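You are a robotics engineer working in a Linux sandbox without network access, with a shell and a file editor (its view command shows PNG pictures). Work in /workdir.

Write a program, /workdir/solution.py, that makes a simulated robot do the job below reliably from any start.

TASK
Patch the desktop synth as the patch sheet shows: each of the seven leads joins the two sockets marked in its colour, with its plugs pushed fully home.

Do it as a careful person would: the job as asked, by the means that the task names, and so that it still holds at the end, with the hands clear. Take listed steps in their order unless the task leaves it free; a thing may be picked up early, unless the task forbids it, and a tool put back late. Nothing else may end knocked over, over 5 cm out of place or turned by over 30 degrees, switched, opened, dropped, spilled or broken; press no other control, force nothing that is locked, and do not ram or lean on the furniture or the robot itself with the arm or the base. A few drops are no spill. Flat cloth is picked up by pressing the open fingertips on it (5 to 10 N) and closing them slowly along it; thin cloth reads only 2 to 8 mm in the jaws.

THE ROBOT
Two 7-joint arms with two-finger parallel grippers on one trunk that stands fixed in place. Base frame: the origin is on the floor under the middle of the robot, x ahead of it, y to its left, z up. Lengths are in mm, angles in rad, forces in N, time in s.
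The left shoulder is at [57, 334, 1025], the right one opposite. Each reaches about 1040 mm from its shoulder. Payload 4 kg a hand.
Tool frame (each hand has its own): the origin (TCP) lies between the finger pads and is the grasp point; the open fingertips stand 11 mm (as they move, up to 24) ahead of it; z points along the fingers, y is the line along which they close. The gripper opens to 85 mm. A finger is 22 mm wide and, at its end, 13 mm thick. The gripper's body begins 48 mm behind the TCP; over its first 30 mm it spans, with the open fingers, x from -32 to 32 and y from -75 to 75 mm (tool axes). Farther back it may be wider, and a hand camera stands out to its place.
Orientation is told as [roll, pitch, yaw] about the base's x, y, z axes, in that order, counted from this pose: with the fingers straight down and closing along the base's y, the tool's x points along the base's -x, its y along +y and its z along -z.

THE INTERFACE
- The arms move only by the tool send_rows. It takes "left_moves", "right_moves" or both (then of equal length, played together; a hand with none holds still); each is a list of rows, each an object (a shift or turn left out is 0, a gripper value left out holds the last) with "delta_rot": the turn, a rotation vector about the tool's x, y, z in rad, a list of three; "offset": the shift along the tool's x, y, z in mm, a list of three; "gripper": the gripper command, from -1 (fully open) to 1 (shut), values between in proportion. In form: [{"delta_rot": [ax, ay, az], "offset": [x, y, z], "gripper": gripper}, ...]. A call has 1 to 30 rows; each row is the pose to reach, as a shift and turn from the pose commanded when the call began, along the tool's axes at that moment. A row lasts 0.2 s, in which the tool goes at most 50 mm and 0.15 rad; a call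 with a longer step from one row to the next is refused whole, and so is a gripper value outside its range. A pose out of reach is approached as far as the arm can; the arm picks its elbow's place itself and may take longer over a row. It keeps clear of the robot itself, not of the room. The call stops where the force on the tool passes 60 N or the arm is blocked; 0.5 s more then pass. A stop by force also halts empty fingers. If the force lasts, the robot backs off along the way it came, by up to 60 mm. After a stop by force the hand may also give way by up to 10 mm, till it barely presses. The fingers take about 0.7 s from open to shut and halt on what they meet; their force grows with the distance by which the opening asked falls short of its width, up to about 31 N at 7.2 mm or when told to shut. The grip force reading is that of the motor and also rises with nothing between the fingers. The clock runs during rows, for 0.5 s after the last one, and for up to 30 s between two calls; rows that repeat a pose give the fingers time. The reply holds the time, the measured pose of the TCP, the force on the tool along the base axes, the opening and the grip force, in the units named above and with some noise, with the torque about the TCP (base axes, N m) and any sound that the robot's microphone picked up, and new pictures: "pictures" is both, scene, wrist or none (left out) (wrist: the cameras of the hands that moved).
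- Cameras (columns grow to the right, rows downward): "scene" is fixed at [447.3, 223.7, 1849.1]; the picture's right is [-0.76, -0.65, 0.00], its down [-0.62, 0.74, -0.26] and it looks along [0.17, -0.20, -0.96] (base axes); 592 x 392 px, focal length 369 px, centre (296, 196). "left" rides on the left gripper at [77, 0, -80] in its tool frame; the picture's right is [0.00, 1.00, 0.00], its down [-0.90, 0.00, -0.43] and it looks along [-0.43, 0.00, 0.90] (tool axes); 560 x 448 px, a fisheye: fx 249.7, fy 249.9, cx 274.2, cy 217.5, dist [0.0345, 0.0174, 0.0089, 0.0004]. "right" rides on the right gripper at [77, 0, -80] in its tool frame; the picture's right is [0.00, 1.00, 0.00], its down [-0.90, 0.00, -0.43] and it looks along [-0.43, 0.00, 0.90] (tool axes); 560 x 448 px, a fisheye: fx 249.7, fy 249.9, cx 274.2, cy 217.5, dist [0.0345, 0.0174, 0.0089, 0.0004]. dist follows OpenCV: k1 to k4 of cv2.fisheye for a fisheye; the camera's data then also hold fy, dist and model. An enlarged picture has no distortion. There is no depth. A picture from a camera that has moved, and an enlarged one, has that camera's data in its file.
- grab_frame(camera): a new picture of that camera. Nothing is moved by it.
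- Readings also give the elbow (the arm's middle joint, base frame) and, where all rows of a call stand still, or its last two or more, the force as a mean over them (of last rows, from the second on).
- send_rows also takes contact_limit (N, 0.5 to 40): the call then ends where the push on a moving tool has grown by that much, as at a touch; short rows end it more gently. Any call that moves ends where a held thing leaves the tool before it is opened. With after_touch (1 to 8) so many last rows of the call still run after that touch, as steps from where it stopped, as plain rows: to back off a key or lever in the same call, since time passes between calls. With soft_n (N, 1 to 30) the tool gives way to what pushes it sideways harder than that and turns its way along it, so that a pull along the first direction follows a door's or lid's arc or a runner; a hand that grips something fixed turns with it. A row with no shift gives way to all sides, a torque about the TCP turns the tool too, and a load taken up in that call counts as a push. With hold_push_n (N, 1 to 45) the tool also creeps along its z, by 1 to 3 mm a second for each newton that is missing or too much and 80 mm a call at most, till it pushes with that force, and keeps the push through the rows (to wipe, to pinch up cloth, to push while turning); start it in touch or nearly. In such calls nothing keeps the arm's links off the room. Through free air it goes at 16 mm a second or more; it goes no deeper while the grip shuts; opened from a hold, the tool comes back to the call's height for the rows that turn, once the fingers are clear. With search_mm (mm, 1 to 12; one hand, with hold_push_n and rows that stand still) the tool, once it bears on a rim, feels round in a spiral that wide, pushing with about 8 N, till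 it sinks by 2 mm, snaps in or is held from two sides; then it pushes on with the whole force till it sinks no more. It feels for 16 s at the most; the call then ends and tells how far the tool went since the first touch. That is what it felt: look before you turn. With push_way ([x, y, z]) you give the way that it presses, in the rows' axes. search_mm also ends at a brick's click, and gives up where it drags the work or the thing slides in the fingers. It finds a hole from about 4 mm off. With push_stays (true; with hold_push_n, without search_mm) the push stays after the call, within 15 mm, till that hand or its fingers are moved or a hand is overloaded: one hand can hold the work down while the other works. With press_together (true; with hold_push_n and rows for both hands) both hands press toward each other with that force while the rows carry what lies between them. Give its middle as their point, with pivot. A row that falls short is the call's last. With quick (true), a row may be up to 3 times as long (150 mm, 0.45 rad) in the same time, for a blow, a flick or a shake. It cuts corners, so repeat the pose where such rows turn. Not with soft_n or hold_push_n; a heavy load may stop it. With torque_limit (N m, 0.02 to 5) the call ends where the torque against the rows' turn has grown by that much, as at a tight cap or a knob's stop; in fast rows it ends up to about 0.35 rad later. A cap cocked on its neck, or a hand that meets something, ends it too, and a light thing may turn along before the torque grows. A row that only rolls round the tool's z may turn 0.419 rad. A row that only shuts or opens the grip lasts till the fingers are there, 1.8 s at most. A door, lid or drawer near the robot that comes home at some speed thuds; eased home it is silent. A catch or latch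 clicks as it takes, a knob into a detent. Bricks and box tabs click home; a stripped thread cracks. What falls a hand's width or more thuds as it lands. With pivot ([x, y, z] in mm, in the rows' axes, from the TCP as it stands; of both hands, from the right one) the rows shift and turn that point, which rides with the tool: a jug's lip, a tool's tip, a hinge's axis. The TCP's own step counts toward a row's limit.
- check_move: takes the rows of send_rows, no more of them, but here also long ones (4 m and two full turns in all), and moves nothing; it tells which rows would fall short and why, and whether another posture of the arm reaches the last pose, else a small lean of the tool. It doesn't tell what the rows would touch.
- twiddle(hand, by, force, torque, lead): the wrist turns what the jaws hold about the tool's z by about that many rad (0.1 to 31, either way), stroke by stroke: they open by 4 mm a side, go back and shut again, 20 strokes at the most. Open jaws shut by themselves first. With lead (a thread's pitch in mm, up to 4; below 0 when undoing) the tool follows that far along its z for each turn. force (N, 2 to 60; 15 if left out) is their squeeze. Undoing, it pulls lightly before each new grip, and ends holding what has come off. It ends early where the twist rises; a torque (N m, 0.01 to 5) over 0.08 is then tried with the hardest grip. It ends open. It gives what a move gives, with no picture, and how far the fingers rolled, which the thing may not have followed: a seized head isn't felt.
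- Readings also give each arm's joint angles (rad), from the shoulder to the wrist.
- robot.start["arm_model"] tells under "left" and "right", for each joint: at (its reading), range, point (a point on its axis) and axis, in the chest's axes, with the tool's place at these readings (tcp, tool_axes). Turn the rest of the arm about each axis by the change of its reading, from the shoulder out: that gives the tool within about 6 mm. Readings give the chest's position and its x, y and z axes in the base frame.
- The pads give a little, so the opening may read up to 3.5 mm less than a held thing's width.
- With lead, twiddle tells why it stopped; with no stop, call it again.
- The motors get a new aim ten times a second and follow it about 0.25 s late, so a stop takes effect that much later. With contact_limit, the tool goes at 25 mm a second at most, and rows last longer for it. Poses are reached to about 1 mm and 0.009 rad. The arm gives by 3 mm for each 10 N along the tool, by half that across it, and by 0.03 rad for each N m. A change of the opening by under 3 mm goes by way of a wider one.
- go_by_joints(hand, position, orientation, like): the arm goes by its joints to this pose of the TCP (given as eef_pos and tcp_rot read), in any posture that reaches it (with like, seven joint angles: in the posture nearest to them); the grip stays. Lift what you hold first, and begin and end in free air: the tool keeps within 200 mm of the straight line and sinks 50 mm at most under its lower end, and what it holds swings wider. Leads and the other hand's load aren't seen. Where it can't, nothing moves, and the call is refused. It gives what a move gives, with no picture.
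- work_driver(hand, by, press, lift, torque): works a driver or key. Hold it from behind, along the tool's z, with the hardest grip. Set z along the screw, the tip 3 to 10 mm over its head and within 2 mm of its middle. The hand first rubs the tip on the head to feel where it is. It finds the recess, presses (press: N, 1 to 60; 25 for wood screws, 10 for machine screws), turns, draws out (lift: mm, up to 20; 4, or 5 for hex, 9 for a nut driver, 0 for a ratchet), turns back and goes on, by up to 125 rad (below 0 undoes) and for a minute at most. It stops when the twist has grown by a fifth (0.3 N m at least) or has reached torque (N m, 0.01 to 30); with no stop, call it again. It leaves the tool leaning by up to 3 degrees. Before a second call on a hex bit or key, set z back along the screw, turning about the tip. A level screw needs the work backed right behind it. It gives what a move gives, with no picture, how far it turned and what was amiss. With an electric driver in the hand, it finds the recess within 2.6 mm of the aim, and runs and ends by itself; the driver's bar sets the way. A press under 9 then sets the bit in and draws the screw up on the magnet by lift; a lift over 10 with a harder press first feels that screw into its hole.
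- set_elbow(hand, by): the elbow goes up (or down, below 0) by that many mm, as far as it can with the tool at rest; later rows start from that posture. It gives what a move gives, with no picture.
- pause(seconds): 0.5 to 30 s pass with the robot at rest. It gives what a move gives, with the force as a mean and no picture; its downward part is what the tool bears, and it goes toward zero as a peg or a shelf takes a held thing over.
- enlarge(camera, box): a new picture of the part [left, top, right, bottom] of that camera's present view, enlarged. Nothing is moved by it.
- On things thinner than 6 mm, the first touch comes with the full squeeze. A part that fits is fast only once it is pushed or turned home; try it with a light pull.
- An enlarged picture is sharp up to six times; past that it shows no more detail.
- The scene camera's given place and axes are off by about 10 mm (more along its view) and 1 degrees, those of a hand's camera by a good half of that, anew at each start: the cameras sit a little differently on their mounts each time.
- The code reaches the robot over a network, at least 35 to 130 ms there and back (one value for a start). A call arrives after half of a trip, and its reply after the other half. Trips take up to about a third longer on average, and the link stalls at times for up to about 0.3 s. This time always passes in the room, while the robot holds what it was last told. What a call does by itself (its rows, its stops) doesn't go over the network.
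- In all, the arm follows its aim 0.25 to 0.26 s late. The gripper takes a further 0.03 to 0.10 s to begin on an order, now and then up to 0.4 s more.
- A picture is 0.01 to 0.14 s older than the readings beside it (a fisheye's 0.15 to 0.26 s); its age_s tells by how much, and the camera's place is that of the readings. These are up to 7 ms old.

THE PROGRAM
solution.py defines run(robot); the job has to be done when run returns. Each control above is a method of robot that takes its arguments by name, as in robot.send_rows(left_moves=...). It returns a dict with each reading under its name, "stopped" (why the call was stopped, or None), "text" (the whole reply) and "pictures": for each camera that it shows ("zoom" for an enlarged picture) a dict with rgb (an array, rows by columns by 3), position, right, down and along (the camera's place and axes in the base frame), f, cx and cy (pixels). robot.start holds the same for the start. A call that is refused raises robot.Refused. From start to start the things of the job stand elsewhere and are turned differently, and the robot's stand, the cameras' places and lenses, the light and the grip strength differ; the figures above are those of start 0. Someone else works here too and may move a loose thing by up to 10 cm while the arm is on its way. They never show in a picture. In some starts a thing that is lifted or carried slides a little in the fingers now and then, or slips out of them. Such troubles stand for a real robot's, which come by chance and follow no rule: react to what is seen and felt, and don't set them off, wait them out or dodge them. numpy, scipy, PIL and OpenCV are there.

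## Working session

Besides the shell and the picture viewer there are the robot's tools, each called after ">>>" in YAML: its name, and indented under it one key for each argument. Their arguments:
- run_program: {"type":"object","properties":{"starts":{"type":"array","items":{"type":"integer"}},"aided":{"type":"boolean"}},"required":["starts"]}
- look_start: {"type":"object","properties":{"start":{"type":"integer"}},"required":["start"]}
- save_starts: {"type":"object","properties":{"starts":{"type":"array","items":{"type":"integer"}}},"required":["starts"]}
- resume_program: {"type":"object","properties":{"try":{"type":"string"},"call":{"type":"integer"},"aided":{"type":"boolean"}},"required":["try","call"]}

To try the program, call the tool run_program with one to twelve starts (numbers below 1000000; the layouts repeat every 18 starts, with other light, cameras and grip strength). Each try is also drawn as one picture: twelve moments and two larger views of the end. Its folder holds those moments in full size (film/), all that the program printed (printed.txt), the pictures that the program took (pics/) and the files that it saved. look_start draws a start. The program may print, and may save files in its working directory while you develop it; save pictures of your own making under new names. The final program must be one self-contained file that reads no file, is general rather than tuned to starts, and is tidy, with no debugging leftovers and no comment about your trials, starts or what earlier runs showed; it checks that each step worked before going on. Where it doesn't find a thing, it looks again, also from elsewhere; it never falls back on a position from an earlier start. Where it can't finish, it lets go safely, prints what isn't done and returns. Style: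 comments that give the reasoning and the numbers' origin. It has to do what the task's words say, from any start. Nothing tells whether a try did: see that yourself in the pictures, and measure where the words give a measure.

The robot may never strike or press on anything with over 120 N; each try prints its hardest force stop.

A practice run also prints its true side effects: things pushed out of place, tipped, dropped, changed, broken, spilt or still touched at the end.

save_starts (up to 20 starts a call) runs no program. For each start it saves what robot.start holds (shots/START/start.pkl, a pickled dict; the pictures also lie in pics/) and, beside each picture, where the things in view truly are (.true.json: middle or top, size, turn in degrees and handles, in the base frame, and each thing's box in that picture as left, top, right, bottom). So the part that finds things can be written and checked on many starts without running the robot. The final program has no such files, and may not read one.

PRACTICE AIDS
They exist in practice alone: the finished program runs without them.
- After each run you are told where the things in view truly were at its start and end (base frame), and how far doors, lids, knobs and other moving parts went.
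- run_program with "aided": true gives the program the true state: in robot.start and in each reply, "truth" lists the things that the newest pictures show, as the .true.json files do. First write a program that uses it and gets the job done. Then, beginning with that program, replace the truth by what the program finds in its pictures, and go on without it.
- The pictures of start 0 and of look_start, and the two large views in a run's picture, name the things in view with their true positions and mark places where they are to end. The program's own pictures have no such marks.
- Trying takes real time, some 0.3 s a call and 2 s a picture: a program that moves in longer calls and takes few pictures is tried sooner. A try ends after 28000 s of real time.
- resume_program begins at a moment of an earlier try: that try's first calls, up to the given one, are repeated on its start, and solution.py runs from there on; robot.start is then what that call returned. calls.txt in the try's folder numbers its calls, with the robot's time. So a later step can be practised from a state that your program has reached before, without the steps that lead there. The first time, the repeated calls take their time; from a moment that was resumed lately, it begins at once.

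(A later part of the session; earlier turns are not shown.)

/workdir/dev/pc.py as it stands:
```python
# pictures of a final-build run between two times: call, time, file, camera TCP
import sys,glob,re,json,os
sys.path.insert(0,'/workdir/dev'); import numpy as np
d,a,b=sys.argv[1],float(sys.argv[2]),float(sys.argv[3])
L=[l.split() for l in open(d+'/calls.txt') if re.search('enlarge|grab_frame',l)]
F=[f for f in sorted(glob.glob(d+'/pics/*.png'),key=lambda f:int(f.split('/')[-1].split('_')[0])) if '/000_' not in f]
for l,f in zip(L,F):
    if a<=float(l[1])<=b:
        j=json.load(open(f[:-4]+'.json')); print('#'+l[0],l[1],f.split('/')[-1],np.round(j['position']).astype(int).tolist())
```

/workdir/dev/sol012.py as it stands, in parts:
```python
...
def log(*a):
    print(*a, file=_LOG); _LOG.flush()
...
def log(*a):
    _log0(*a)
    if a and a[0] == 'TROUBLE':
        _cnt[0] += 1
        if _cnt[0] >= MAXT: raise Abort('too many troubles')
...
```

View /workdir/v/a.png

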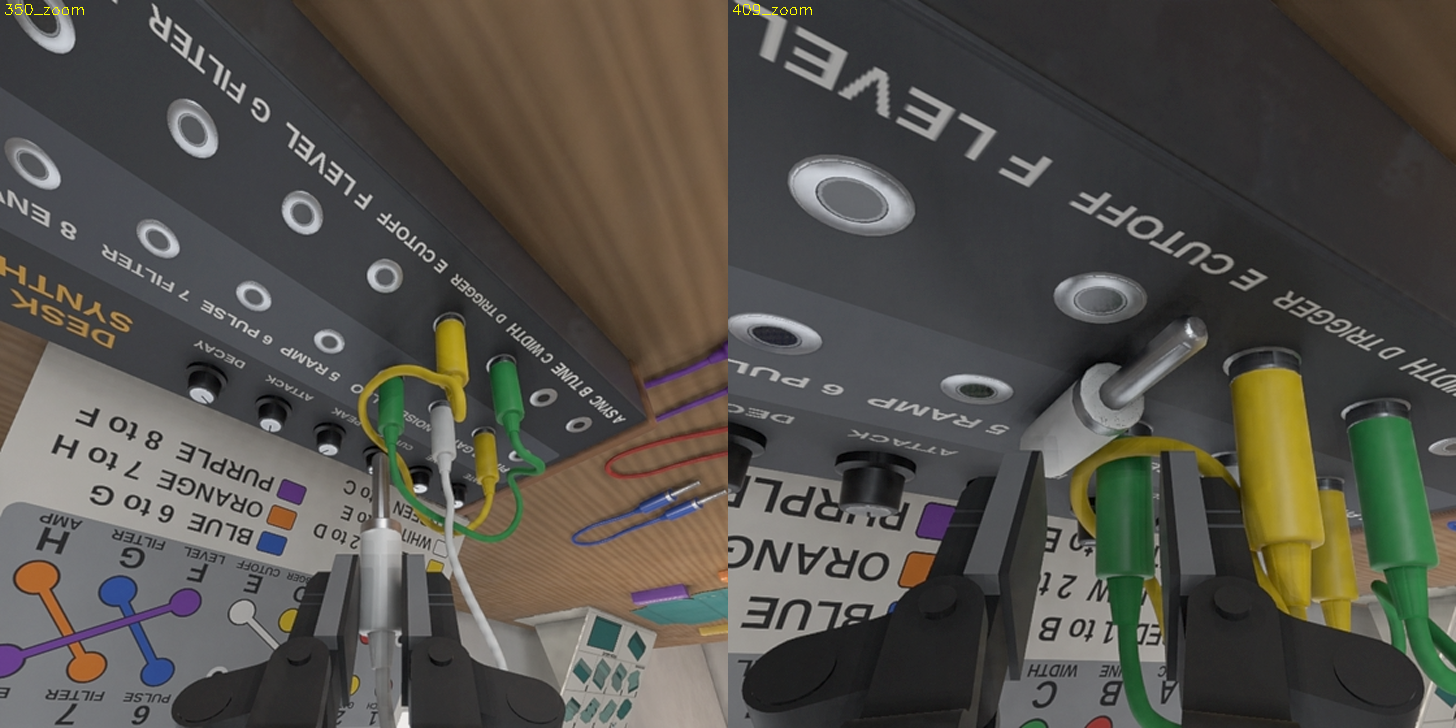

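```bash
cd /workdir; cat > dev/t38.py <<'E'
import glob,re,numpy as np,sys
seqs=[]
for f in sorted(glob.glob('/workdir/runs/02[0-9]_start*/log.txt')):
    cur=None;lead=None
    for l in open(f):
        if l.startswith('LEAD'): lead=l.split()[1]
        if l.startswith('  in hand'):
            cur=dict(f=f.split('/')[3],lead=lead,t=[],hand=l.strip()[8:110]); seqs.append(cur)
        if l.startswith('  entered') and cur:
            a=l.split(); at=eval(l[l.index('['):l.index(']')+1]); cur['t'].append((float(a[1]),float(a[2]),round(30-at[2],1)))
seqs=[s for s in seqs if s['t']]
from collections import Counter
print(len(seqs),sorted(Counter(len(s['t']) for s in seqs).items()))
by={}
for s in seqs:
    t=s['t']
    if len(t)>1 and t[-1][2]>7: by.setdefault(t[-1][:2],[]).append(t[0][2])
for k,v in sorted(by.items()): print(k,len(v),sorted(v))
for s in seqs:
    if len(s['t'])>4: print(s['f'],s['lead'],s['hand'],[x[2] for x in s['t']])
E
python dev/t38.py; python dev/pc.py runs/024_start11008 100 330
```

```text
603 [(1, 442), (2, 110), (3, 24), (4, 10), (5, 2), (6, 2), (7, 5), (8, 1), (9, 4), (11, 1), (12, 1), (13, 1)]
(-10.0, 0.0) 1 [1.4]
(-7.0, 0.0) 10 [-4.0, -1.5, -1.3, 0.3, 0.5, 0.8, 1.2, 2.2, 2.4, 2.8]
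(-4.0, -2.7) 1 [0.1]
(-4.0, 0.0) 110 [-3.9, -3.1, -1.9, -1.3, -1.3, -1.0, -0.9, -0.9, -0.9, -0.8, -0.7, -0.6, -0.6, -0.5, -0.5, -0.5, -0.4, -0.4, -0.3, -0.3, -0.2, -0.1, -0.1, -0.1, -0.1, -0.1, 0.0, 0.1, 0.1, 0.2, 0.2, 0.3, 0.3, 0.3, 0.3, 0.4, 0.4, 0.4, 0.5, 0.5, 0.5, 0.6, 0.6, 0.6, 0.6, 0.7, 0.7, 0.7, 0.7, 0.7, 0.7, 0.8, 0.8, 0.8, 0.8, 0.8, 0.9, 0.9, 1.0, 1.0, 1.0, 1.0, 1.0, 1.0, 1.1, 1.1, 1.1, 1.1, 1.2, 1.2, 1.3, 1.3, 1.3, 1.4, 1.4, 1.4, 1.5, 1.5, 1.5, 1.7, 1.7, 1.7, 1.8, 1.9, 1.9, 1.9, 2.1, 2.1, 2.1, 2.2, 2.3, 2.4, 2.5, 2.5, 2.6, 2.6, 2.6, 2.7, 2.8, 2.8, 2.8, 3.0, 3.0, 3.2, 3.2, 3.3, 3.7, 4.4, 4.8, 6.4]
(-1.0, -3.0) 5 [-0.4, 1.3, 1.8, 3.0, 4.6]
(-1.0, 2.7) 1 [3.4]
(-1.0, 3.0) 2 [1.7, 2.8]
(2.5, 0.0) 24 [-0.1, 0.3, 0.8, 0.9, 1.6, 1.7, 1.8, 1.9, 1.9, 2.0, 2.1, 2.7, 2.7, 2.7, 2.7, 2.8, 2.8, 2.8, 2.9, 3.2, 3.2, 3.3, 3.6, 4.0]
(5.2, 0.0) 1 [3.1]
(5.5, 0.0) 2 [-2.1, 2.5]
020_start200 orange right [18.1, -0.0, 36.2] 38 -> [([0.184, -0.01, -0.295], 0.55), ([2.1, -5.8, -0.7], 0.9)] [2.5, 2.3, 4.6, 2.3, 12.8]
020_start206 yellow right [16.3, 0.0, 36.0] 38 -> [([0.251, -0.06, -0.153], 0.34), ([3.3, -4.2, -0.6], 0.55)] [3.5, 3.7, 3.7, 3.4, 3.5, 3.2, 3.5, 5.7, 3.3]
020_start211 red right [14.5, 0.0, 36.2] 38 -> [([0.383, -0.042, -0.409], 0.55), ([-1.3, 2.1, -0.1], 0.36)] [1.7, 0.5, 0.5, 0.3, 0.7, 0.4, 2.3, 0.3, 0.3]
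021_start237 blue left [17.4, -0.0, 38.8] 38 -> [([-0.381, 0.004, 0.423], 0.77), ([-0.6, 1.7, 0.4], 0.84)] [-0.4, -0.4, 0.6, -0.5, -0.3, -0.4, 9.6]
021_start240 red right [16.0, 0.0, 36.6] 38 -> [([2.8, -0.0, 0.6], 0.86), ([2.8, -0.2, 0.6], 0.91)] [1.7, 1.5, 1.7, 1.6, 1.6, 11.0]
021_start241 purple right [18.3, 0.0, 38.0] 38 -> [([-0.447, -0.019, 0.877], 0.83), ([-0.285, -0.35, 0.867], 0.83)] [3.4, 1.3, 3.1, 0.8, 1.0, 1.3, 2.3, 0.9, 1.3, 1.3, 1.6, 11.3]
021_start241 green left [19.0, -0.0, 38.7] 38 -> [([-2.1, -0.0, 0.2], 0.72), ([-2.7, 3.2, 0.3], 0.68)] [-2.1, -2.2, 6.4, -2.3, 7.2]
021_start245 red left [16.7, -0.0, 38.8] 38 -> [([2.0, -0.0, 0.5], 0.52), ([2.6, -3.5, 0.5], 0.78)] [4.6, 2.4, 3.9, 2.4, 2.4, 2.5, 11.1]
021_start247 yellow left [19.6, -0.0, 34.9] 45 -> [([0.268, 0.02, -1.14], 0.33), ([-3.5, 1.8, -0.8], 0.49)] [-0.6, -0.6, -0.6, -0.5, -0.4, -0.4, -0.2, -0.2, 0.4]
021_start247 green left [21.3, -0.0, 33.6] 50 -> [([-0.8, -0.0, -2.3], 0.7), ([-0.5, -0.7, -2.3], 0.7)] [1.3, -0.7, -0.5, -0.7, -0.7, -0.5, 10.0]
021_start255 green right [18.5, -0.0, 36.2] 41 -> [([-0.907, -0.106, -0.157], 0.77), ([-0.774, -0.535, -0.159], 0.85)] [2.8, 1.0, 2.1, 1.1, 1.0, 10.1]
021_start265 yellow left [18.4, -0.0, 35.9] 41 -> [([1.6, -0.0, 1.0], 0.67), ([1.9, -0.7, 1.0], 0.67)] [1.4, 1.2, 1.8, 2.6, 1.2, 1.2, 1.3, 10.8]
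022_start271 green left [15.1, -0.0, 37.8] 43 -> [([-1.242, 0.006, -0.79], 0.63), ([-1.08, -0.433, -0.775], 0.69)] T[667, [3.1, -0.3, 5.1, 0.0, 0.3, -0.1, 0.0, 0.1, 0.5, 0.2, 0.4, 0.3, 8.9]
022_start273 white left [20.9, 0.0, 35.0] 44 -> [([0.307, 0.025, 0.724], 0.49), ([-7.4, -2.9, 1.6], 0.64)] T[738, 1, 907] [-5.4, -5.3, -5.2, -4.6, -4.9, -4.9, -4.5, -4.6, -4.5]
022_start285 white left [16.9, -0.0, 37.4] 38 -> [([0.377, -0.024, 0.169], 0.62), ([8.1, -2.8, 0.6], 0.42)] T[673, 39, 80 [3.0, 1.1, 1.3, 1.1, 1.3, 1.1, 10.2]
023_start283 yellow left [17.7, 0.0, 37.2] 36 -> [([-0.1, -0.1, -1.7], 0.93), ([-0.6, -2.1, -1.7], 0.97)] T[723, -167, 912 [1.8, 2.0, 1.9, 2.0, 1.8, 1.9, 11.5]
023_start286 white left [18.1, 0.0, 35.7] 41 -> [([-0.837, 0.02, -0.611], 0.69), ([6.1, -3.2, -0.3], 0.61)] T[738, 113, 9 [0.1, 1.2, -0.4, -0.4, -0.5, -0.4, -0.1, -1.3, -0.3, -0.1, 8.8]
#48 101.5 061_zoom.png [545, 174, 1117]
#51 106.1 065_zoom.png [547, 380, 1117]
#55 117.2 070_zoom.png [576, -138, 1059]
#59 125.5 075_zoom.png [523, 57, 1034]
#63 131.5 080_zoom.png [588, 79, 964]
#73 153.3 092_zoom.png [613, -208, 1128]
#75 155.3 094_zoom.png [613, -208, 1128]
#77 157.8 097_zoom.png [502, -156, 1053]
#79 160.8 099_zoom.png [549, -97, 950]
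#86 178.3 107_zoom.png [613, 207, 1128]
#88 180.4 109_zoom.png [613, 207, 1128]
#90 183.0 112_zoom.png [613, 207, 1128]
#92 186.3 114_zoom.png [480, 138, 1067]
#94 189.8 116_zoom.png [532, 71, 997]
#96 193.2 119_zoom.png [532, 71, 997]
#98 197.6 121_zoom.png [532, 71, 997]
#100 201.7 123_zoom.png [532, 71, 997]
#105 211.9 129_zoom.png [599, -105, 952]
#123 244.6 150_zoom.png [653, 138, 960]
#168 299.9 199_zoom.png [653, 137, 960]
#174 315.2 205_zoom.png [581, -122, 886]
```

```bash
cd /workdir; md5sum solution.py dev/sol024.py; wc -l dev/p*.py; ls runs | tail -30
```

```text
3df23f19f2f6fce4b48084bf70e7f849  solution.py
3df23f19f2f6fce4b48084bf70e7f849  dev/sol024.py
    13 dev/p0_head.py
    68 dev/p1_base.py
   140 dev/p2_arm.py
   160 dev/p3_view.py
   233 dev/p4_plug.py
    61 dev/p4b_sheet.py
   263 dev/p5_move.py
   204 dev/p6_survey.py
   473 dev/p7_hand.py
   325 dev/p7_job.py
   325 dev/p7_old.py
   439 dev/p8_job.py
    17 dev/p9_run.py
     9 dev/pc.py
     5 dev/pl.py
  2735 total
022_start278
022_start279
022_start282
022_start283
022_start285
022_start287
023_start283
023_start286
023_start288
023_start289
023_start290
023_start292
023_start293
023_start294
023_start295
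023_start297
023_start298
023_start299
024_start10017
024_start1008
024_start11008
024_start12019
024_start2017
024_start3008
024_start4017
024_start5008
024_start6017
024_start7008
024_start8017
024_start9008
```

```bash
cd /workdir; cat dev/p8_job.py
```

```text
# --------------------------------------------------------------------------- plugging in

ENTRY_DEPTH = 13.0                         # the pin slides in that far before the contact spring holds it up
HOME = 2.5                                 # mm over the socket up to which a picture counts a plug as home
PLAY = 24.0                                # an opening that frees a barrel but fits between its neighbours
# Places (ahead, aside) at which the pin is tried. The funnel takes a pin that is 3 mm off. What is least
# sure is the pin's distance from the camera, and the closing pads tend to nudge the plug ahead.
TOUCHES = ((-1, 0), (-4, 0), (2.5, 0), (-7, 0), (5.5, 0), (-1, 3), (-1, -3), (-10, 0), (8.5, 0))
# Pushes as (mm by which the grasp is raised, N that end them). The contact spring gives at 13 N;
# more is needed where the hand has to bend cables aside. A weak grip slides from 20 N on.
PUSHES = ((0, 25), (7, 28), (8, 34))
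YIELD = np.array([0.5, 0.5, 0.85])         # mm that the arm gives for each newton, sideways and upward
# Balls (x, y, z, radius; tool frame) on the closed hand that come nearest to the panel:
# knuckles, finger joints, outer links and camera.
UNDERSIDE = np.array([[12, 14, -25, 8], [12, -14, -25, 8], [6, 33, -26, 10], [6, -33, -26, 10],
                      [6, 44, -45, 10], [6, -44, -45, 10], [77, 0, -88, 24]], float)
TAIL_HEIGHT = 8 - RELIEF                   # a plugged plug, with its cable bent over its tail


class Patcher(Handler):
    """Plugs the leads in, one plug after the other, and puts right what went wrong on the way."""

    def __init__(self, robot):
        super().__init__(robot)
        self.proud = set()                 # sockets whose plug is in, but not known to be home
        self.snapped = set()               # sockets whose plug has been heard to snap in

    # ---- planning

    def sockets_of(self, colour):
        """Each hand serves the socket on its side, unless the other one is left with the last plug."""
        sockets = sorted(self.patch[colour], key=lambda k: -self.sockets()[k][1])
        if any(k in self.seated and list(self.held) == [h] for h, k in zip(HANDS, sockets)):
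            sockets.reverse()
        return dict(zip(HANDS, sockets))

    def in_the_way(self, k, others, lean, heading):
        """By how many mm the plugs in the other sockets would hold a hand up at socket k."""
        sockets = self.sockets()
        balls = sockets[k] - PAD_ON * UP + (UNDERSIDE[:, :3] - PAD_AT) @ tool_axes(lean, heading).T
        tails, radii = sockets[list(others)] + TAIL_HEIGHT * UP, UNDERSIDE[:, 3]
        apart = np.maximum(np.linalg.norm((balls - tails[:, None])[..., :2], axis=-1) - radii, 0)
        return np.sum(np.maximum(tails[:, 2:] - balls[:, 2] + radii, 0) * np.exp(-(apart / 8) ** 2))

    def stance(self, h, k, leans):
        """(cost, lean, heading) of the best way for a hand to hold a plug in a socket."""
        socket, options = self.sockets()[k], []
        for lean, inward in itertools.product(leans, (5, 10, 15, 22, 30, 40)):
            heading = self.heading(h, socket, inward)
            R = tool_axes(lean, heading)
            p = socket - PAD_ON * UP - R @ PAD_AT
            cost = max(self.posture(h, p + shift, R, other=(), stay=0)[0] for shift in (
                12 * R[:, 2], [8, -SIDE[h] * 5, CARRY_HEIGHT], -100 * R[:, 2]))      # in, above and drawn back
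            cost += 0.03 * self.in_the_way(k, set(self.seated) - {k}, lean, heading)
            options.append((cost + 0.04 * lean + ((-SIDE[h] * heading - 40) / 28) ** 2, lean, heading))
        return min(options)

    def plan_socket(self, h, k):
        """(lean, heading) for a socket. Steep fingers clear the plugs in front best, but with less than
        38 degrees the gripper's body touches a dangling plug's cable; far sockets need more lean."""
        cost, lean, heading = self.stance(h, k, [self.pitch(h)] if self.well_held(h) else (38, 41, 44, 47, 50))
        if cost < UNFIT:
            return lean, heading
        if not self.well_held(h):
            raise Trouble(f"the {h} hand cannot reach the socket at {self.sockets()[k].round()}")
        self.held[h].score = 0.0           # not with the plug held at this angle
        return self.plan_socket(h, k)

    def lead_order(self):
        """The sheet leaves the order free. Leads are taken before other loops droop over them,
        and as few plugs as may be stand in the hands' way."""
        places, costs = self.sockets(), {}
        plans = {k: self.plan_socket(h, k) for colour in COLOURS for h, k in self.sockets_of(colour).items()}
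        for early, late in itertools.permutations(COLOURS, 2):
            lying = [plug.at for plug in self.lying.get(late, [])]
            gap = min([np.linalg.norm(at - places[j]) for at in lying for j in self.patch[early]], default=np.inf)
            in_front = any(abs(self.room.to_synth(at)[1]) < SYNTH_BOX[2] for at in lying)
            hindered = sum(self.in_the_way(k, self.patch[early], *plans[k]) for k in self.patch[late])
            costs[early, late] = 5.0 * in_front + 3 * np.clip((220 - gap) / 80, 0, 1) + 0.1 * hindered
        return min(itertools.permutations(COLOURS),
                   key=lambda order: sum(costs[pair] for pair in itertools.combinations(order, 2)))

    # ---- looking

    def measure_in_hand(self, h, colour, view):
        """The plug may have slid between the pads. Along its axis that shows clearly; toward the camera
        only a large slide does, and its pitch is left as it was seen from two sides."""
        p, R = view.tool_pose()
        old = self.held[h]
        frame = np.array([old.way, np.cross([0, 1, 0], old.way), [0, 1, 0]])
        slides = np.array(list(itertools.product(np.arange(-14, 14.1), np.arange(-9, 9.1, 1.5), [0])))
        scores = pattern_scores(view, colour, (old.point(MIDDLE) + slides @ frame) @ R.T + p,
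                                np.tile(R @ old.way, (len(slides), 1)))
        slid = old.moved(np.eye(3), slides[np.argmax(scores - np.sum((slides / [40, 20, 1]) ** 2, 1))] @ frame)
        fits = []
        for start, spread in ((old, 0.15), (slid, 1.5)):
            def prior(at, way):
                slide = frame @ ((at - p) @ R - start.at * [1, 0, 1])
                return np.r_[slide / [3, spread, 1], (way @ R - old.way) / 0.005]
            fit = fit_plug(view, start.moved(R, p), prior, lambda points: behind_fingers(view.at, (p, R), points))
            fits.append(fit.moved(R.T, -R.T @ p))
        log('  in hand', h, P3(old.at), round(self.pitch(h)), '->', [(P3(frame @ (k.at - old.at)), round(float(k.score), 2)) for k in fits], truth(self, colour))
        fit = fits[int(fits[1].score > fits[0].score + 0.2 and np.linalg.norm(fits[1].at - old.at) > 3)]
        if fit.score > 0.5:
            self.held[h] = Plug(fit.at, old.way, old.score)

    def socket_offset(self, view, socket):
        """Where this picture has the nearby rings, against the survey; None if neither they nor
        the plugs around them are where they should be."""
        sockets = self.sockets()
        near = [k for k in range(16) if np.linalg.norm(sockets[k] - socket) < 95]
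        free = [k for k in near if k not in self.seated]
        rings = ring_pixels(view, sockets[free])
        offsets = [view.on_level(uv, socket[2]) - sockets[free[i]] for i, uv in rings.items()]
        plugs = [pattern_scores(view, self.seated[k], sockets[[k]] - MIDDLE * UP, -UP[None])[0]
                 for k in near if k in self.seated]
        log('  rings', [P3(o[:2]) for o in offsets], P3(plugs + [0], 2))
        if offsets:
            return np.median(offsets, axis=0)
        return np.zeros(3) if max(plugs, default=0) > 0.7 else None

    def see_standing(self, view, colour, socket, expected=0.0):
        """How far a plug's shoulder stands over this socket, and the share of its edges that fit;
        (None, 0) if no plug is seen upright there."""
        tries = np.array(list(itertools.product((-1, 0, 1), (-1, 0, 1), np.arange(-4, 28, 0.5))))
        scores = pattern_scores(view, colour, socket + tries - MIDDLE * UP, np.tile(-UP, (len(tries), 1)))
        fits = [fit_plug(view, Plug(socket + start, -UP),
                         lambda at, way: np.r_[(at - socket)[:2] / 0.4, way[:2] / 0.005],
                         lambda points: points[..., 2] < socket[2] + 1)
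                for start in (expected * UP, tries[scores > scores.max() - 0.02].mean(0))]
        log('  standing', colour, round(float(scores.max()), 2), P3(tries[scores > scores.max() - 0.02].mean(0)), [(P3(f.at - socket), round(float(f.score), 2)) for f in fits], truth(self, colour))
        fit = fits[int(fits[1].score > fits[0].score + 0.08)]
        return (fit.at[2] - socket[2], fit.score) if fit.score > 0.5 and scores.max() > 0.25 else (None, 0)

    # ---- one plug

    def depth(self, h, socket):
        return socket[2] - self.plug_in_hand(h).point(TIP)[2]

    def sink(self, h, distance, step, limit):
        """Straight down in short rows, till the force stops it."""
        down = self.poses[h][1].T @ -UP
        rows = [{"offset": (k * down).tolist()} for k in np.linspace(0, distance, int(abs(distance) / step) + 2)[1:]]
        return self.note(self.robot.send_rows(**{h + "_moves": rows}, contact_limit=limit))

    def touch_places(self, depths):
        """A pin that came down on the funnel's rim sank a little deeper: the hole is next to that place."""
        yield from TOUCHES
        deepest = max(depths, key=depths.get)
        if depths[deepest] > np.median(list(depths.values())) + 1:
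            yield from map(tuple, deepest + 2.7 * np.array([[-1, 0], [0, -1], [0, 1], [1, 0]]))

    def enter(self, h, aim, heading):
        """Find the hole by light touches."""
        p, R = self.holding(h, aim + (TIP + 5) * UP, heading)
        if self.shift(h, p, R, contact_limit=8)["stopped"]:
            p[2] = self.poses[h][0][2] + 5
        depths = {}
        for ahead, aside in self.touch_places(depths):
            spot = p + turn(np.radians(heading) * UP) @ [ahead, aside, 0]
            if not self.has_barrel(h) or self.depth(h, aim) < -20:
                break
            if np.linalg.norm((self.poses[h][0] - spot)[:2]) > 0.8:
                self.place(h, spot, R)
            self.sink(h, ENTRY_DEPTH - self.depth(h, aim), 2.5, 7)
            log('  entered', ahead, aside, P3(self.plug_in_hand(h).at - aim), P3(self.force(h)))
            depths[ahead, aside] = self.depth(h, aim)
            if depths[ahead, aside] > 7 and self.has_barrel(h):
                return True
            self.shift(h, spot, speed=40)
        return False

    def push_step(self, h, down):
        """A side load of a few newtons jams the pin, and the arm drifts as it is loaded, so each step gives way
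        to the side force. Cables that lean on the hand falsify that force; so a plug that takes more than its
        spring accounts for is wiggled too. Returns how far the hand got."""
        step, height = np.clip(YIELD * self.force(h), -2, 2) * [1, 1, 0] - down * UP, self.poses[h][0][2]
        wiggles = [2.5 * level(k * np.pi / 3) for k in range(6) if self.force(h)[2] > 16]
        self.nudge(h, [step + wiggle for wiggle in wiggles] + [step, step])
        log('   step', P3(self.poses[h][0]), P3(self.force(h)), truth(self, self.colour) if hasattr(self, 'colour') else '')
        return height - self.poses[h][0][2]

    def push(self, h, socket, limit):
        """Push till the plug snaps in, and on till it stands; returns how far over the socket it was felt to end."""
        snaps = self.heard["snap"]
        for _ in range(18):
            at_limit = self.force(h)[2] > limit
            self.push_step(h, 0 if at_limit else 4)
            if self.heard["snap"] > snaps or at_limit or self.state["stopped"] or self.depth(h, socket) > TIP + 6:
                break
        for _ in range(3 * (self.heard["snap"] > snaps)):      # the snap comes up to 2 mm before the end
            if self.push_step(h, 3) < 0.4 or self.force(h)[2] > limit + 7:
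                break
        return max(TIP - self.depth(h, socket), 0)

    def unload(self, h, most=60):
        self.nudge(h, [YIELD * np.clip(self.force(h), -most, most) * share for share in (0.5, 1, 1)])

    def note_socket(self, k, colour=None, home=False):
        """What stands in a socket now."""
        self.proud.discard(k)
        if colour is None:
            self.seated.pop(k, None)
            self.snapped.discard(k)
        else:
            self.seated[k] = colour
            (self.snapped if home else self.proud).add(k)

    def grasp_standing(self, h, k, shoulder, R, higher=0):
        plug = Plug(shoulder, -UP)
        self.place(h, plug.point(PAD_ON - higher) - R @ PAD_AT, R, contact_limit=12)
        try:
            self.close_on(h, plug)
        except Trouble:
            if self.opening(h) < EMPTY:
                self.note_socket(k)
            self.grip(h, PLAY)
            raise

    def press_home(self, h, colour, k, socket, lean, heading):
        """Push the plug home and let go. If it is held askew, or the fingers come to rest on its neighbours,
        they take it anew, higher up, as it stands in the socket. A plug snaps only once."""
        snaps, height = self.heard["snap"], 0
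        for attempt, (higher, limit) in enumerate(PUSHES):
            if attempt:
                self.grasp_standing(h, k, socket + height * UP, tool_axes(lean, heading), higher)
            felt = self.push(h, socket, limit)
            log('  pushed', h, colour, round(felt, 1), P3(self.force(h)), 'snap', self.heard["snap"] > snaps, 'pitch', round(self.pitch(h)), 'heading', round(heading))
            if felt > TIP - ENTRY_DEPTH + 2 and k not in self.seated:      # the pin is not in after all
                return self.unload(h)
            self.unload(h, 6)              # no more: a cable under the hand would lift it, and the plug with it
            self.let_go(h, PLAY)
            if self.force(h)[2] > 3:
                self.unload(h)
            self.note_socket(k, colour, self.heard["snap"] > snaps or k in self.snapped and felt < HOME)
            if k not in self.proud:
                return
            seen, _ = self.see_standing(self.look(h, Plug(socket, -UP).box(14)), colour, socket, felt)
            height = np.clip(felt if seen is None else seen, felt - 2, max(felt, TIP - ENTRY_DEPTH - 2))

    def lift_out(self, h, colour, k, heading):
        """Straight up: the spring lets go at 15 N, and the synth's weight holds it down."""
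        socket, pops = self.sockets()[k], self.heard["pop"]
        if self.depth(h, socket) > -3:
            self.sink(h, -self.depth(h, socket) - 30, 3.0, 40)
        self.heard["pop"] = pops           # only pops that were not meant are counted
        if self.depth(h, socket) > -3:
            self.note_socket(k, colour)
            self.let_go(h, PLAY)
            raise Trouble(f"the {colour} plug does not come out of its socket")
        self.note_socket(k)
        self.thread({h: self.holding(h, socket + CARRY_HEIGHT * UP, heading)})

    def insert(self, h, colour, k, lean, heading):
        socket = self.sockets()[k]
        view = self.look(h, np.vstack([self.plug_in_hand(h).box(12), corners(socket, 40, 70, 0)]))
        offset = self.socket_offset(view, socket)
        if (offset is None or np.linalg.norm(offset) > 3.5) and self.follow_synth(h):
            raise Trouble("the synth has moved")
        aim = socket if offset is None else socket + offset
        self.measure_in_hand(h, colour, view)
        if not self.well_held(h):
            raise Trouble(f"the {colour} plug has slid in the {h} jaws")
        if self.enter(h, aim, heading):
            self.press_home(h, colour, k, aim, lean, heading)
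        if k not in self.seated:
            self.held[h].score = 0.0
            self.lift_out(h, colour, k, heading)
            self.follow_synth(h)
            raise Trouble(f"the {colour} plug did not go into its socket")
        self.leave(h)

    def stance_anew(self, k, hands, attempt):
        """(hand, lean, heading) to take a plug that stands in a socket; another one at each attempt."""
        options = sorted((*self.stance(h, k, leans), h) for h in hands for leans in ((28, 32), (38, 44, 50)))
        options = [(h, lean, heading) for cost, lean, heading, h in options if cost < UNFIT]
        if not options:
            raise Trouble(f"no free hand reaches the socket at {self.sockets()[k].round()}")
        return options[attempt % len(options)]

    def reach_standing(self, h, colour, k, lean, heading, higher=0):
        """Grasp a plug that stands in a socket."""
        socket, R = self.sockets()[k], tool_axes(lean, heading)
        p = socket + (higher - PAD_ON) * UP - R @ PAD_AT
        if OTHER[h] not in self.held:
            self.rest(OTHER[h])
        if self.among_cables(h):
            self.leave(h)
        self.grip(h, PLAY + 4)
        self.jump(h, p - 150 * R[:, 2] + 20 * UP, R)
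        self.thread({h: (p - 45 * R[:, 2], R)})
        height = self.see_standing(self.look(h, Plug(socket, -UP).box(16)), colour, socket)[0] or 0.0
        self.grasp_standing(h, k, socket + np.clip(height, 0, TIP - ENTRY_DEPTH) * UP, R, higher)

    def press_again(self, colour, k, attempt):
        """If that does not bring the plug home, something is under it: it is drawn, to be set in anew."""
        h, lean, heading = self.stance_anew(k, HANDS, attempt)
        self.reach_standing(h, colour, k, lean, heading, PUSHES[1][0])
        self.press_home(h, colour, k, self.sockets()[k], lean, heading)
        if k in self.proud:
            self.reach_standing(h, colour, k, lean, heading)
            self.lift_out(h, colour, k, heading)

    # ---- one lead

    def beside(self, h, socket, heading):
        """Where a hand waits with its plug while the other one works at `socket`: the hands need
        115 mm between them, and the cable reaches that far."""
        return self.holding(h, socket + [-15, SIDE[h] * 118, CARRY_HEIGHT], heading)

    def plug_in(self, colour, hands, sockets, plans):
        """Plug the next plug in; with two to go, the hand that waits is the one nearer the robot's middle."""
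        spots = {h: self.sockets()[k] for h, k in sockets.items()}
        h = hands[0] if len(hands) == 1 else HANDS[int(spots["left"][1] + spots["right"][1] > 0)]
        goals = {h: self.holding(h, spots[h] + CARRY_HEIGHT * UP, plans[h][1])}
        if len(hands) == 1:
            self.rest(OTHER[h])
        else:
            goals[OTHER[h]] = self.beside(OTHER[h], spots[h], plans[OTHER[h]][1])
            if not all(map(self.over_synth, HANDS)):
                self.carry(0.8 * np.mean([p[1] for p, _ in goals.values()]))
        self.swivel_for(h, goals[h], self.holding(h, spots[h], plans[h][1]))
        self.thread(goals)
        if not all(map(self.has_barrel, hands)):
            raise Trouble(f"a {colour} plug has slipped in the jaws")
        self.insert(h, colour, sockets[h], *plans[h])

    def unplug(self, colour, k, plans, attempt):
        """The lead's other plug was lost or is badly held; this one is drawn to get at it again."""
        for other in list(self.held):
            try:
                if not self.has_barrel(other):
                    raise Trouble("the jaws hold only its cable")
                self.thread({other: self.beside(other, self.sockets()[k], plans[other][1])})
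            except Trouble as trouble:     # too little of the lead is free to make way with it
                print(f"The {other} hand lets the {colour} lead go: {trouble}")
                self.let_go(other, 40)
                self.leave(other)
        h, lean, heading = self.stance_anew(k, [h for h in HANDS if h not in self.held], attempt)
        self.reach_standing(h, colour, k, lean, heading)
        self.lift_out(h, colour, k, heading)

    def next_step(self, colour, attempt):
        """Take whatever step the lead's present state calls for."""
        for h in HANDS:
            if h not in self.held and self.among_cables(h):
                self.leave(h)
        if not self.held:
            self.check_synth()
        sockets = self.sockets_of(colour)
        to_go = [h for h in HANDS if sockets[h] not in self.seated]
        plans = {h: self.plan_socket(h, sockets[h]) for h in to_go}
        unready = [h for h in to_go if not self.well_held(h)]
        if not to_go:
            self.press_again(colour, min(self.proud & set(sockets.values())), attempt)
        elif not unready:
            self.plug_in(colour, to_go, sockets, plans)
        elif len(to_go) == 1:
            self.unplug(colour, sockets[OTHER[to_go[0]]], plans, attempt)
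        elif not self.held:
            self.pick(colour)
        elif len(self.held) == 1:
            self.take_dangling(colour, {h: plans[h][0] for h in HANDS}, attempt)
        else:
            self.release_to_dangle(unready)

    def is_patched(self, colour):
        return sum(there == colour and k not in self.proud for k, there in self.seated.items()) == 2

    def patch_lead(self, colour):
        """Go on till both plugs are home, or leave the lead for a later round."""
        log('LEAD', colour, self.sockets_of(colour), 't', self.state['time'])
        self.tried, troubles = [], 0
        self.colour = colour  # log
        for _ in range(40):
            self.check_holds(colour)
            if self.is_patched(colour) or troubles > 8:
                break
            try:
                self.next_step(colour, troubles)
            except self.mishaps as trouble:
                troubles += 1
                print(f"{colour} lead: {trouble}")
                log('TROUBLE', colour, str(trouble)[:110], 't', self.state['time'])
                self.wait(SHUT_TIME)
        self.put_down(colour)

    # ---- the whole patch

    def inspect(self):
        """Look at the plugs from up to four sides, and note those that stand proud or are gone. Unless a plug
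        has been heard to pop, it takes one plain picture or two doubtful ones to outweigh its snap."""
        doubts, proud, gone = set(self.seated), [], []
        needed = 1 if self.heard["pop"] else 2
        self.check_synth()
        for h, aside, inward in (("left", 70, (0, 15)), ("right", -70, (0, 15)),
                                 ("left", -50, (35, 25)), ("right", 50, (35, 25))):
            if not doubts:
                break
            self.rest(OTHER[h])
            self.open_wide(h)
            if self.view_from(h, self.room.synth[:3] + [0, aside, 20], 290, (20, 28), inward):
                view = self.look(h, corners(self.room.synth[:3] + 25 * UP, 40, 165, 25))
                seen = {k: self.see_standing(view, colour, self.sockets()[k]) for k, colour in self.seated.items()}
                heights = [height for height, _ in seen.values() if height is not None]
                usual = np.clip(np.median(heights + [0]), -2, 4)       # a picture may have them all 3 mm too high
                log('  usual', round(usual, 1), {k: (round(v[0] - usual, 1), round(v[1], 2)) for k, v in seen.items() if k in doubts and v[0] is not None and v[0] - usual > 1.5})
                for k in sorted(doubts):
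                    height, share = seen[k]
                    if height is None:
                        gone += [k] * len(ring_pixels(view, self.sockets()[[k]]))
                    elif height - usual < HOME:
                        doubts.discard(k)
                    elif share > 0.85 and height - usual > 2 * HOME:
                        doubts.discard(k)
                        self.proud.add(k)
                    else:
                        proud.append(k)
        log('INSPECT doubts', doubts, 'proud', proud, self.proud, 'gone', gone, self.heard)
        for k in doubts:
            if proud.count(k) >= needed:
                self.proud.add(k)
            elif gone.count(k) >= needed:
                self.note_socket(k)

    def open_leads(self):
        return [colour for colour in COLOURS if not self.is_patched(colour)]

    def patch_all(self):
        order = self.lead_order()
        log('ORDER', order)
        for _ in range(3):
            for colour in order:
                if not self.is_patched(colour):
                    self.patch_lead(colour)
            self.inspect()
            if not self.open_leads():
                break
```

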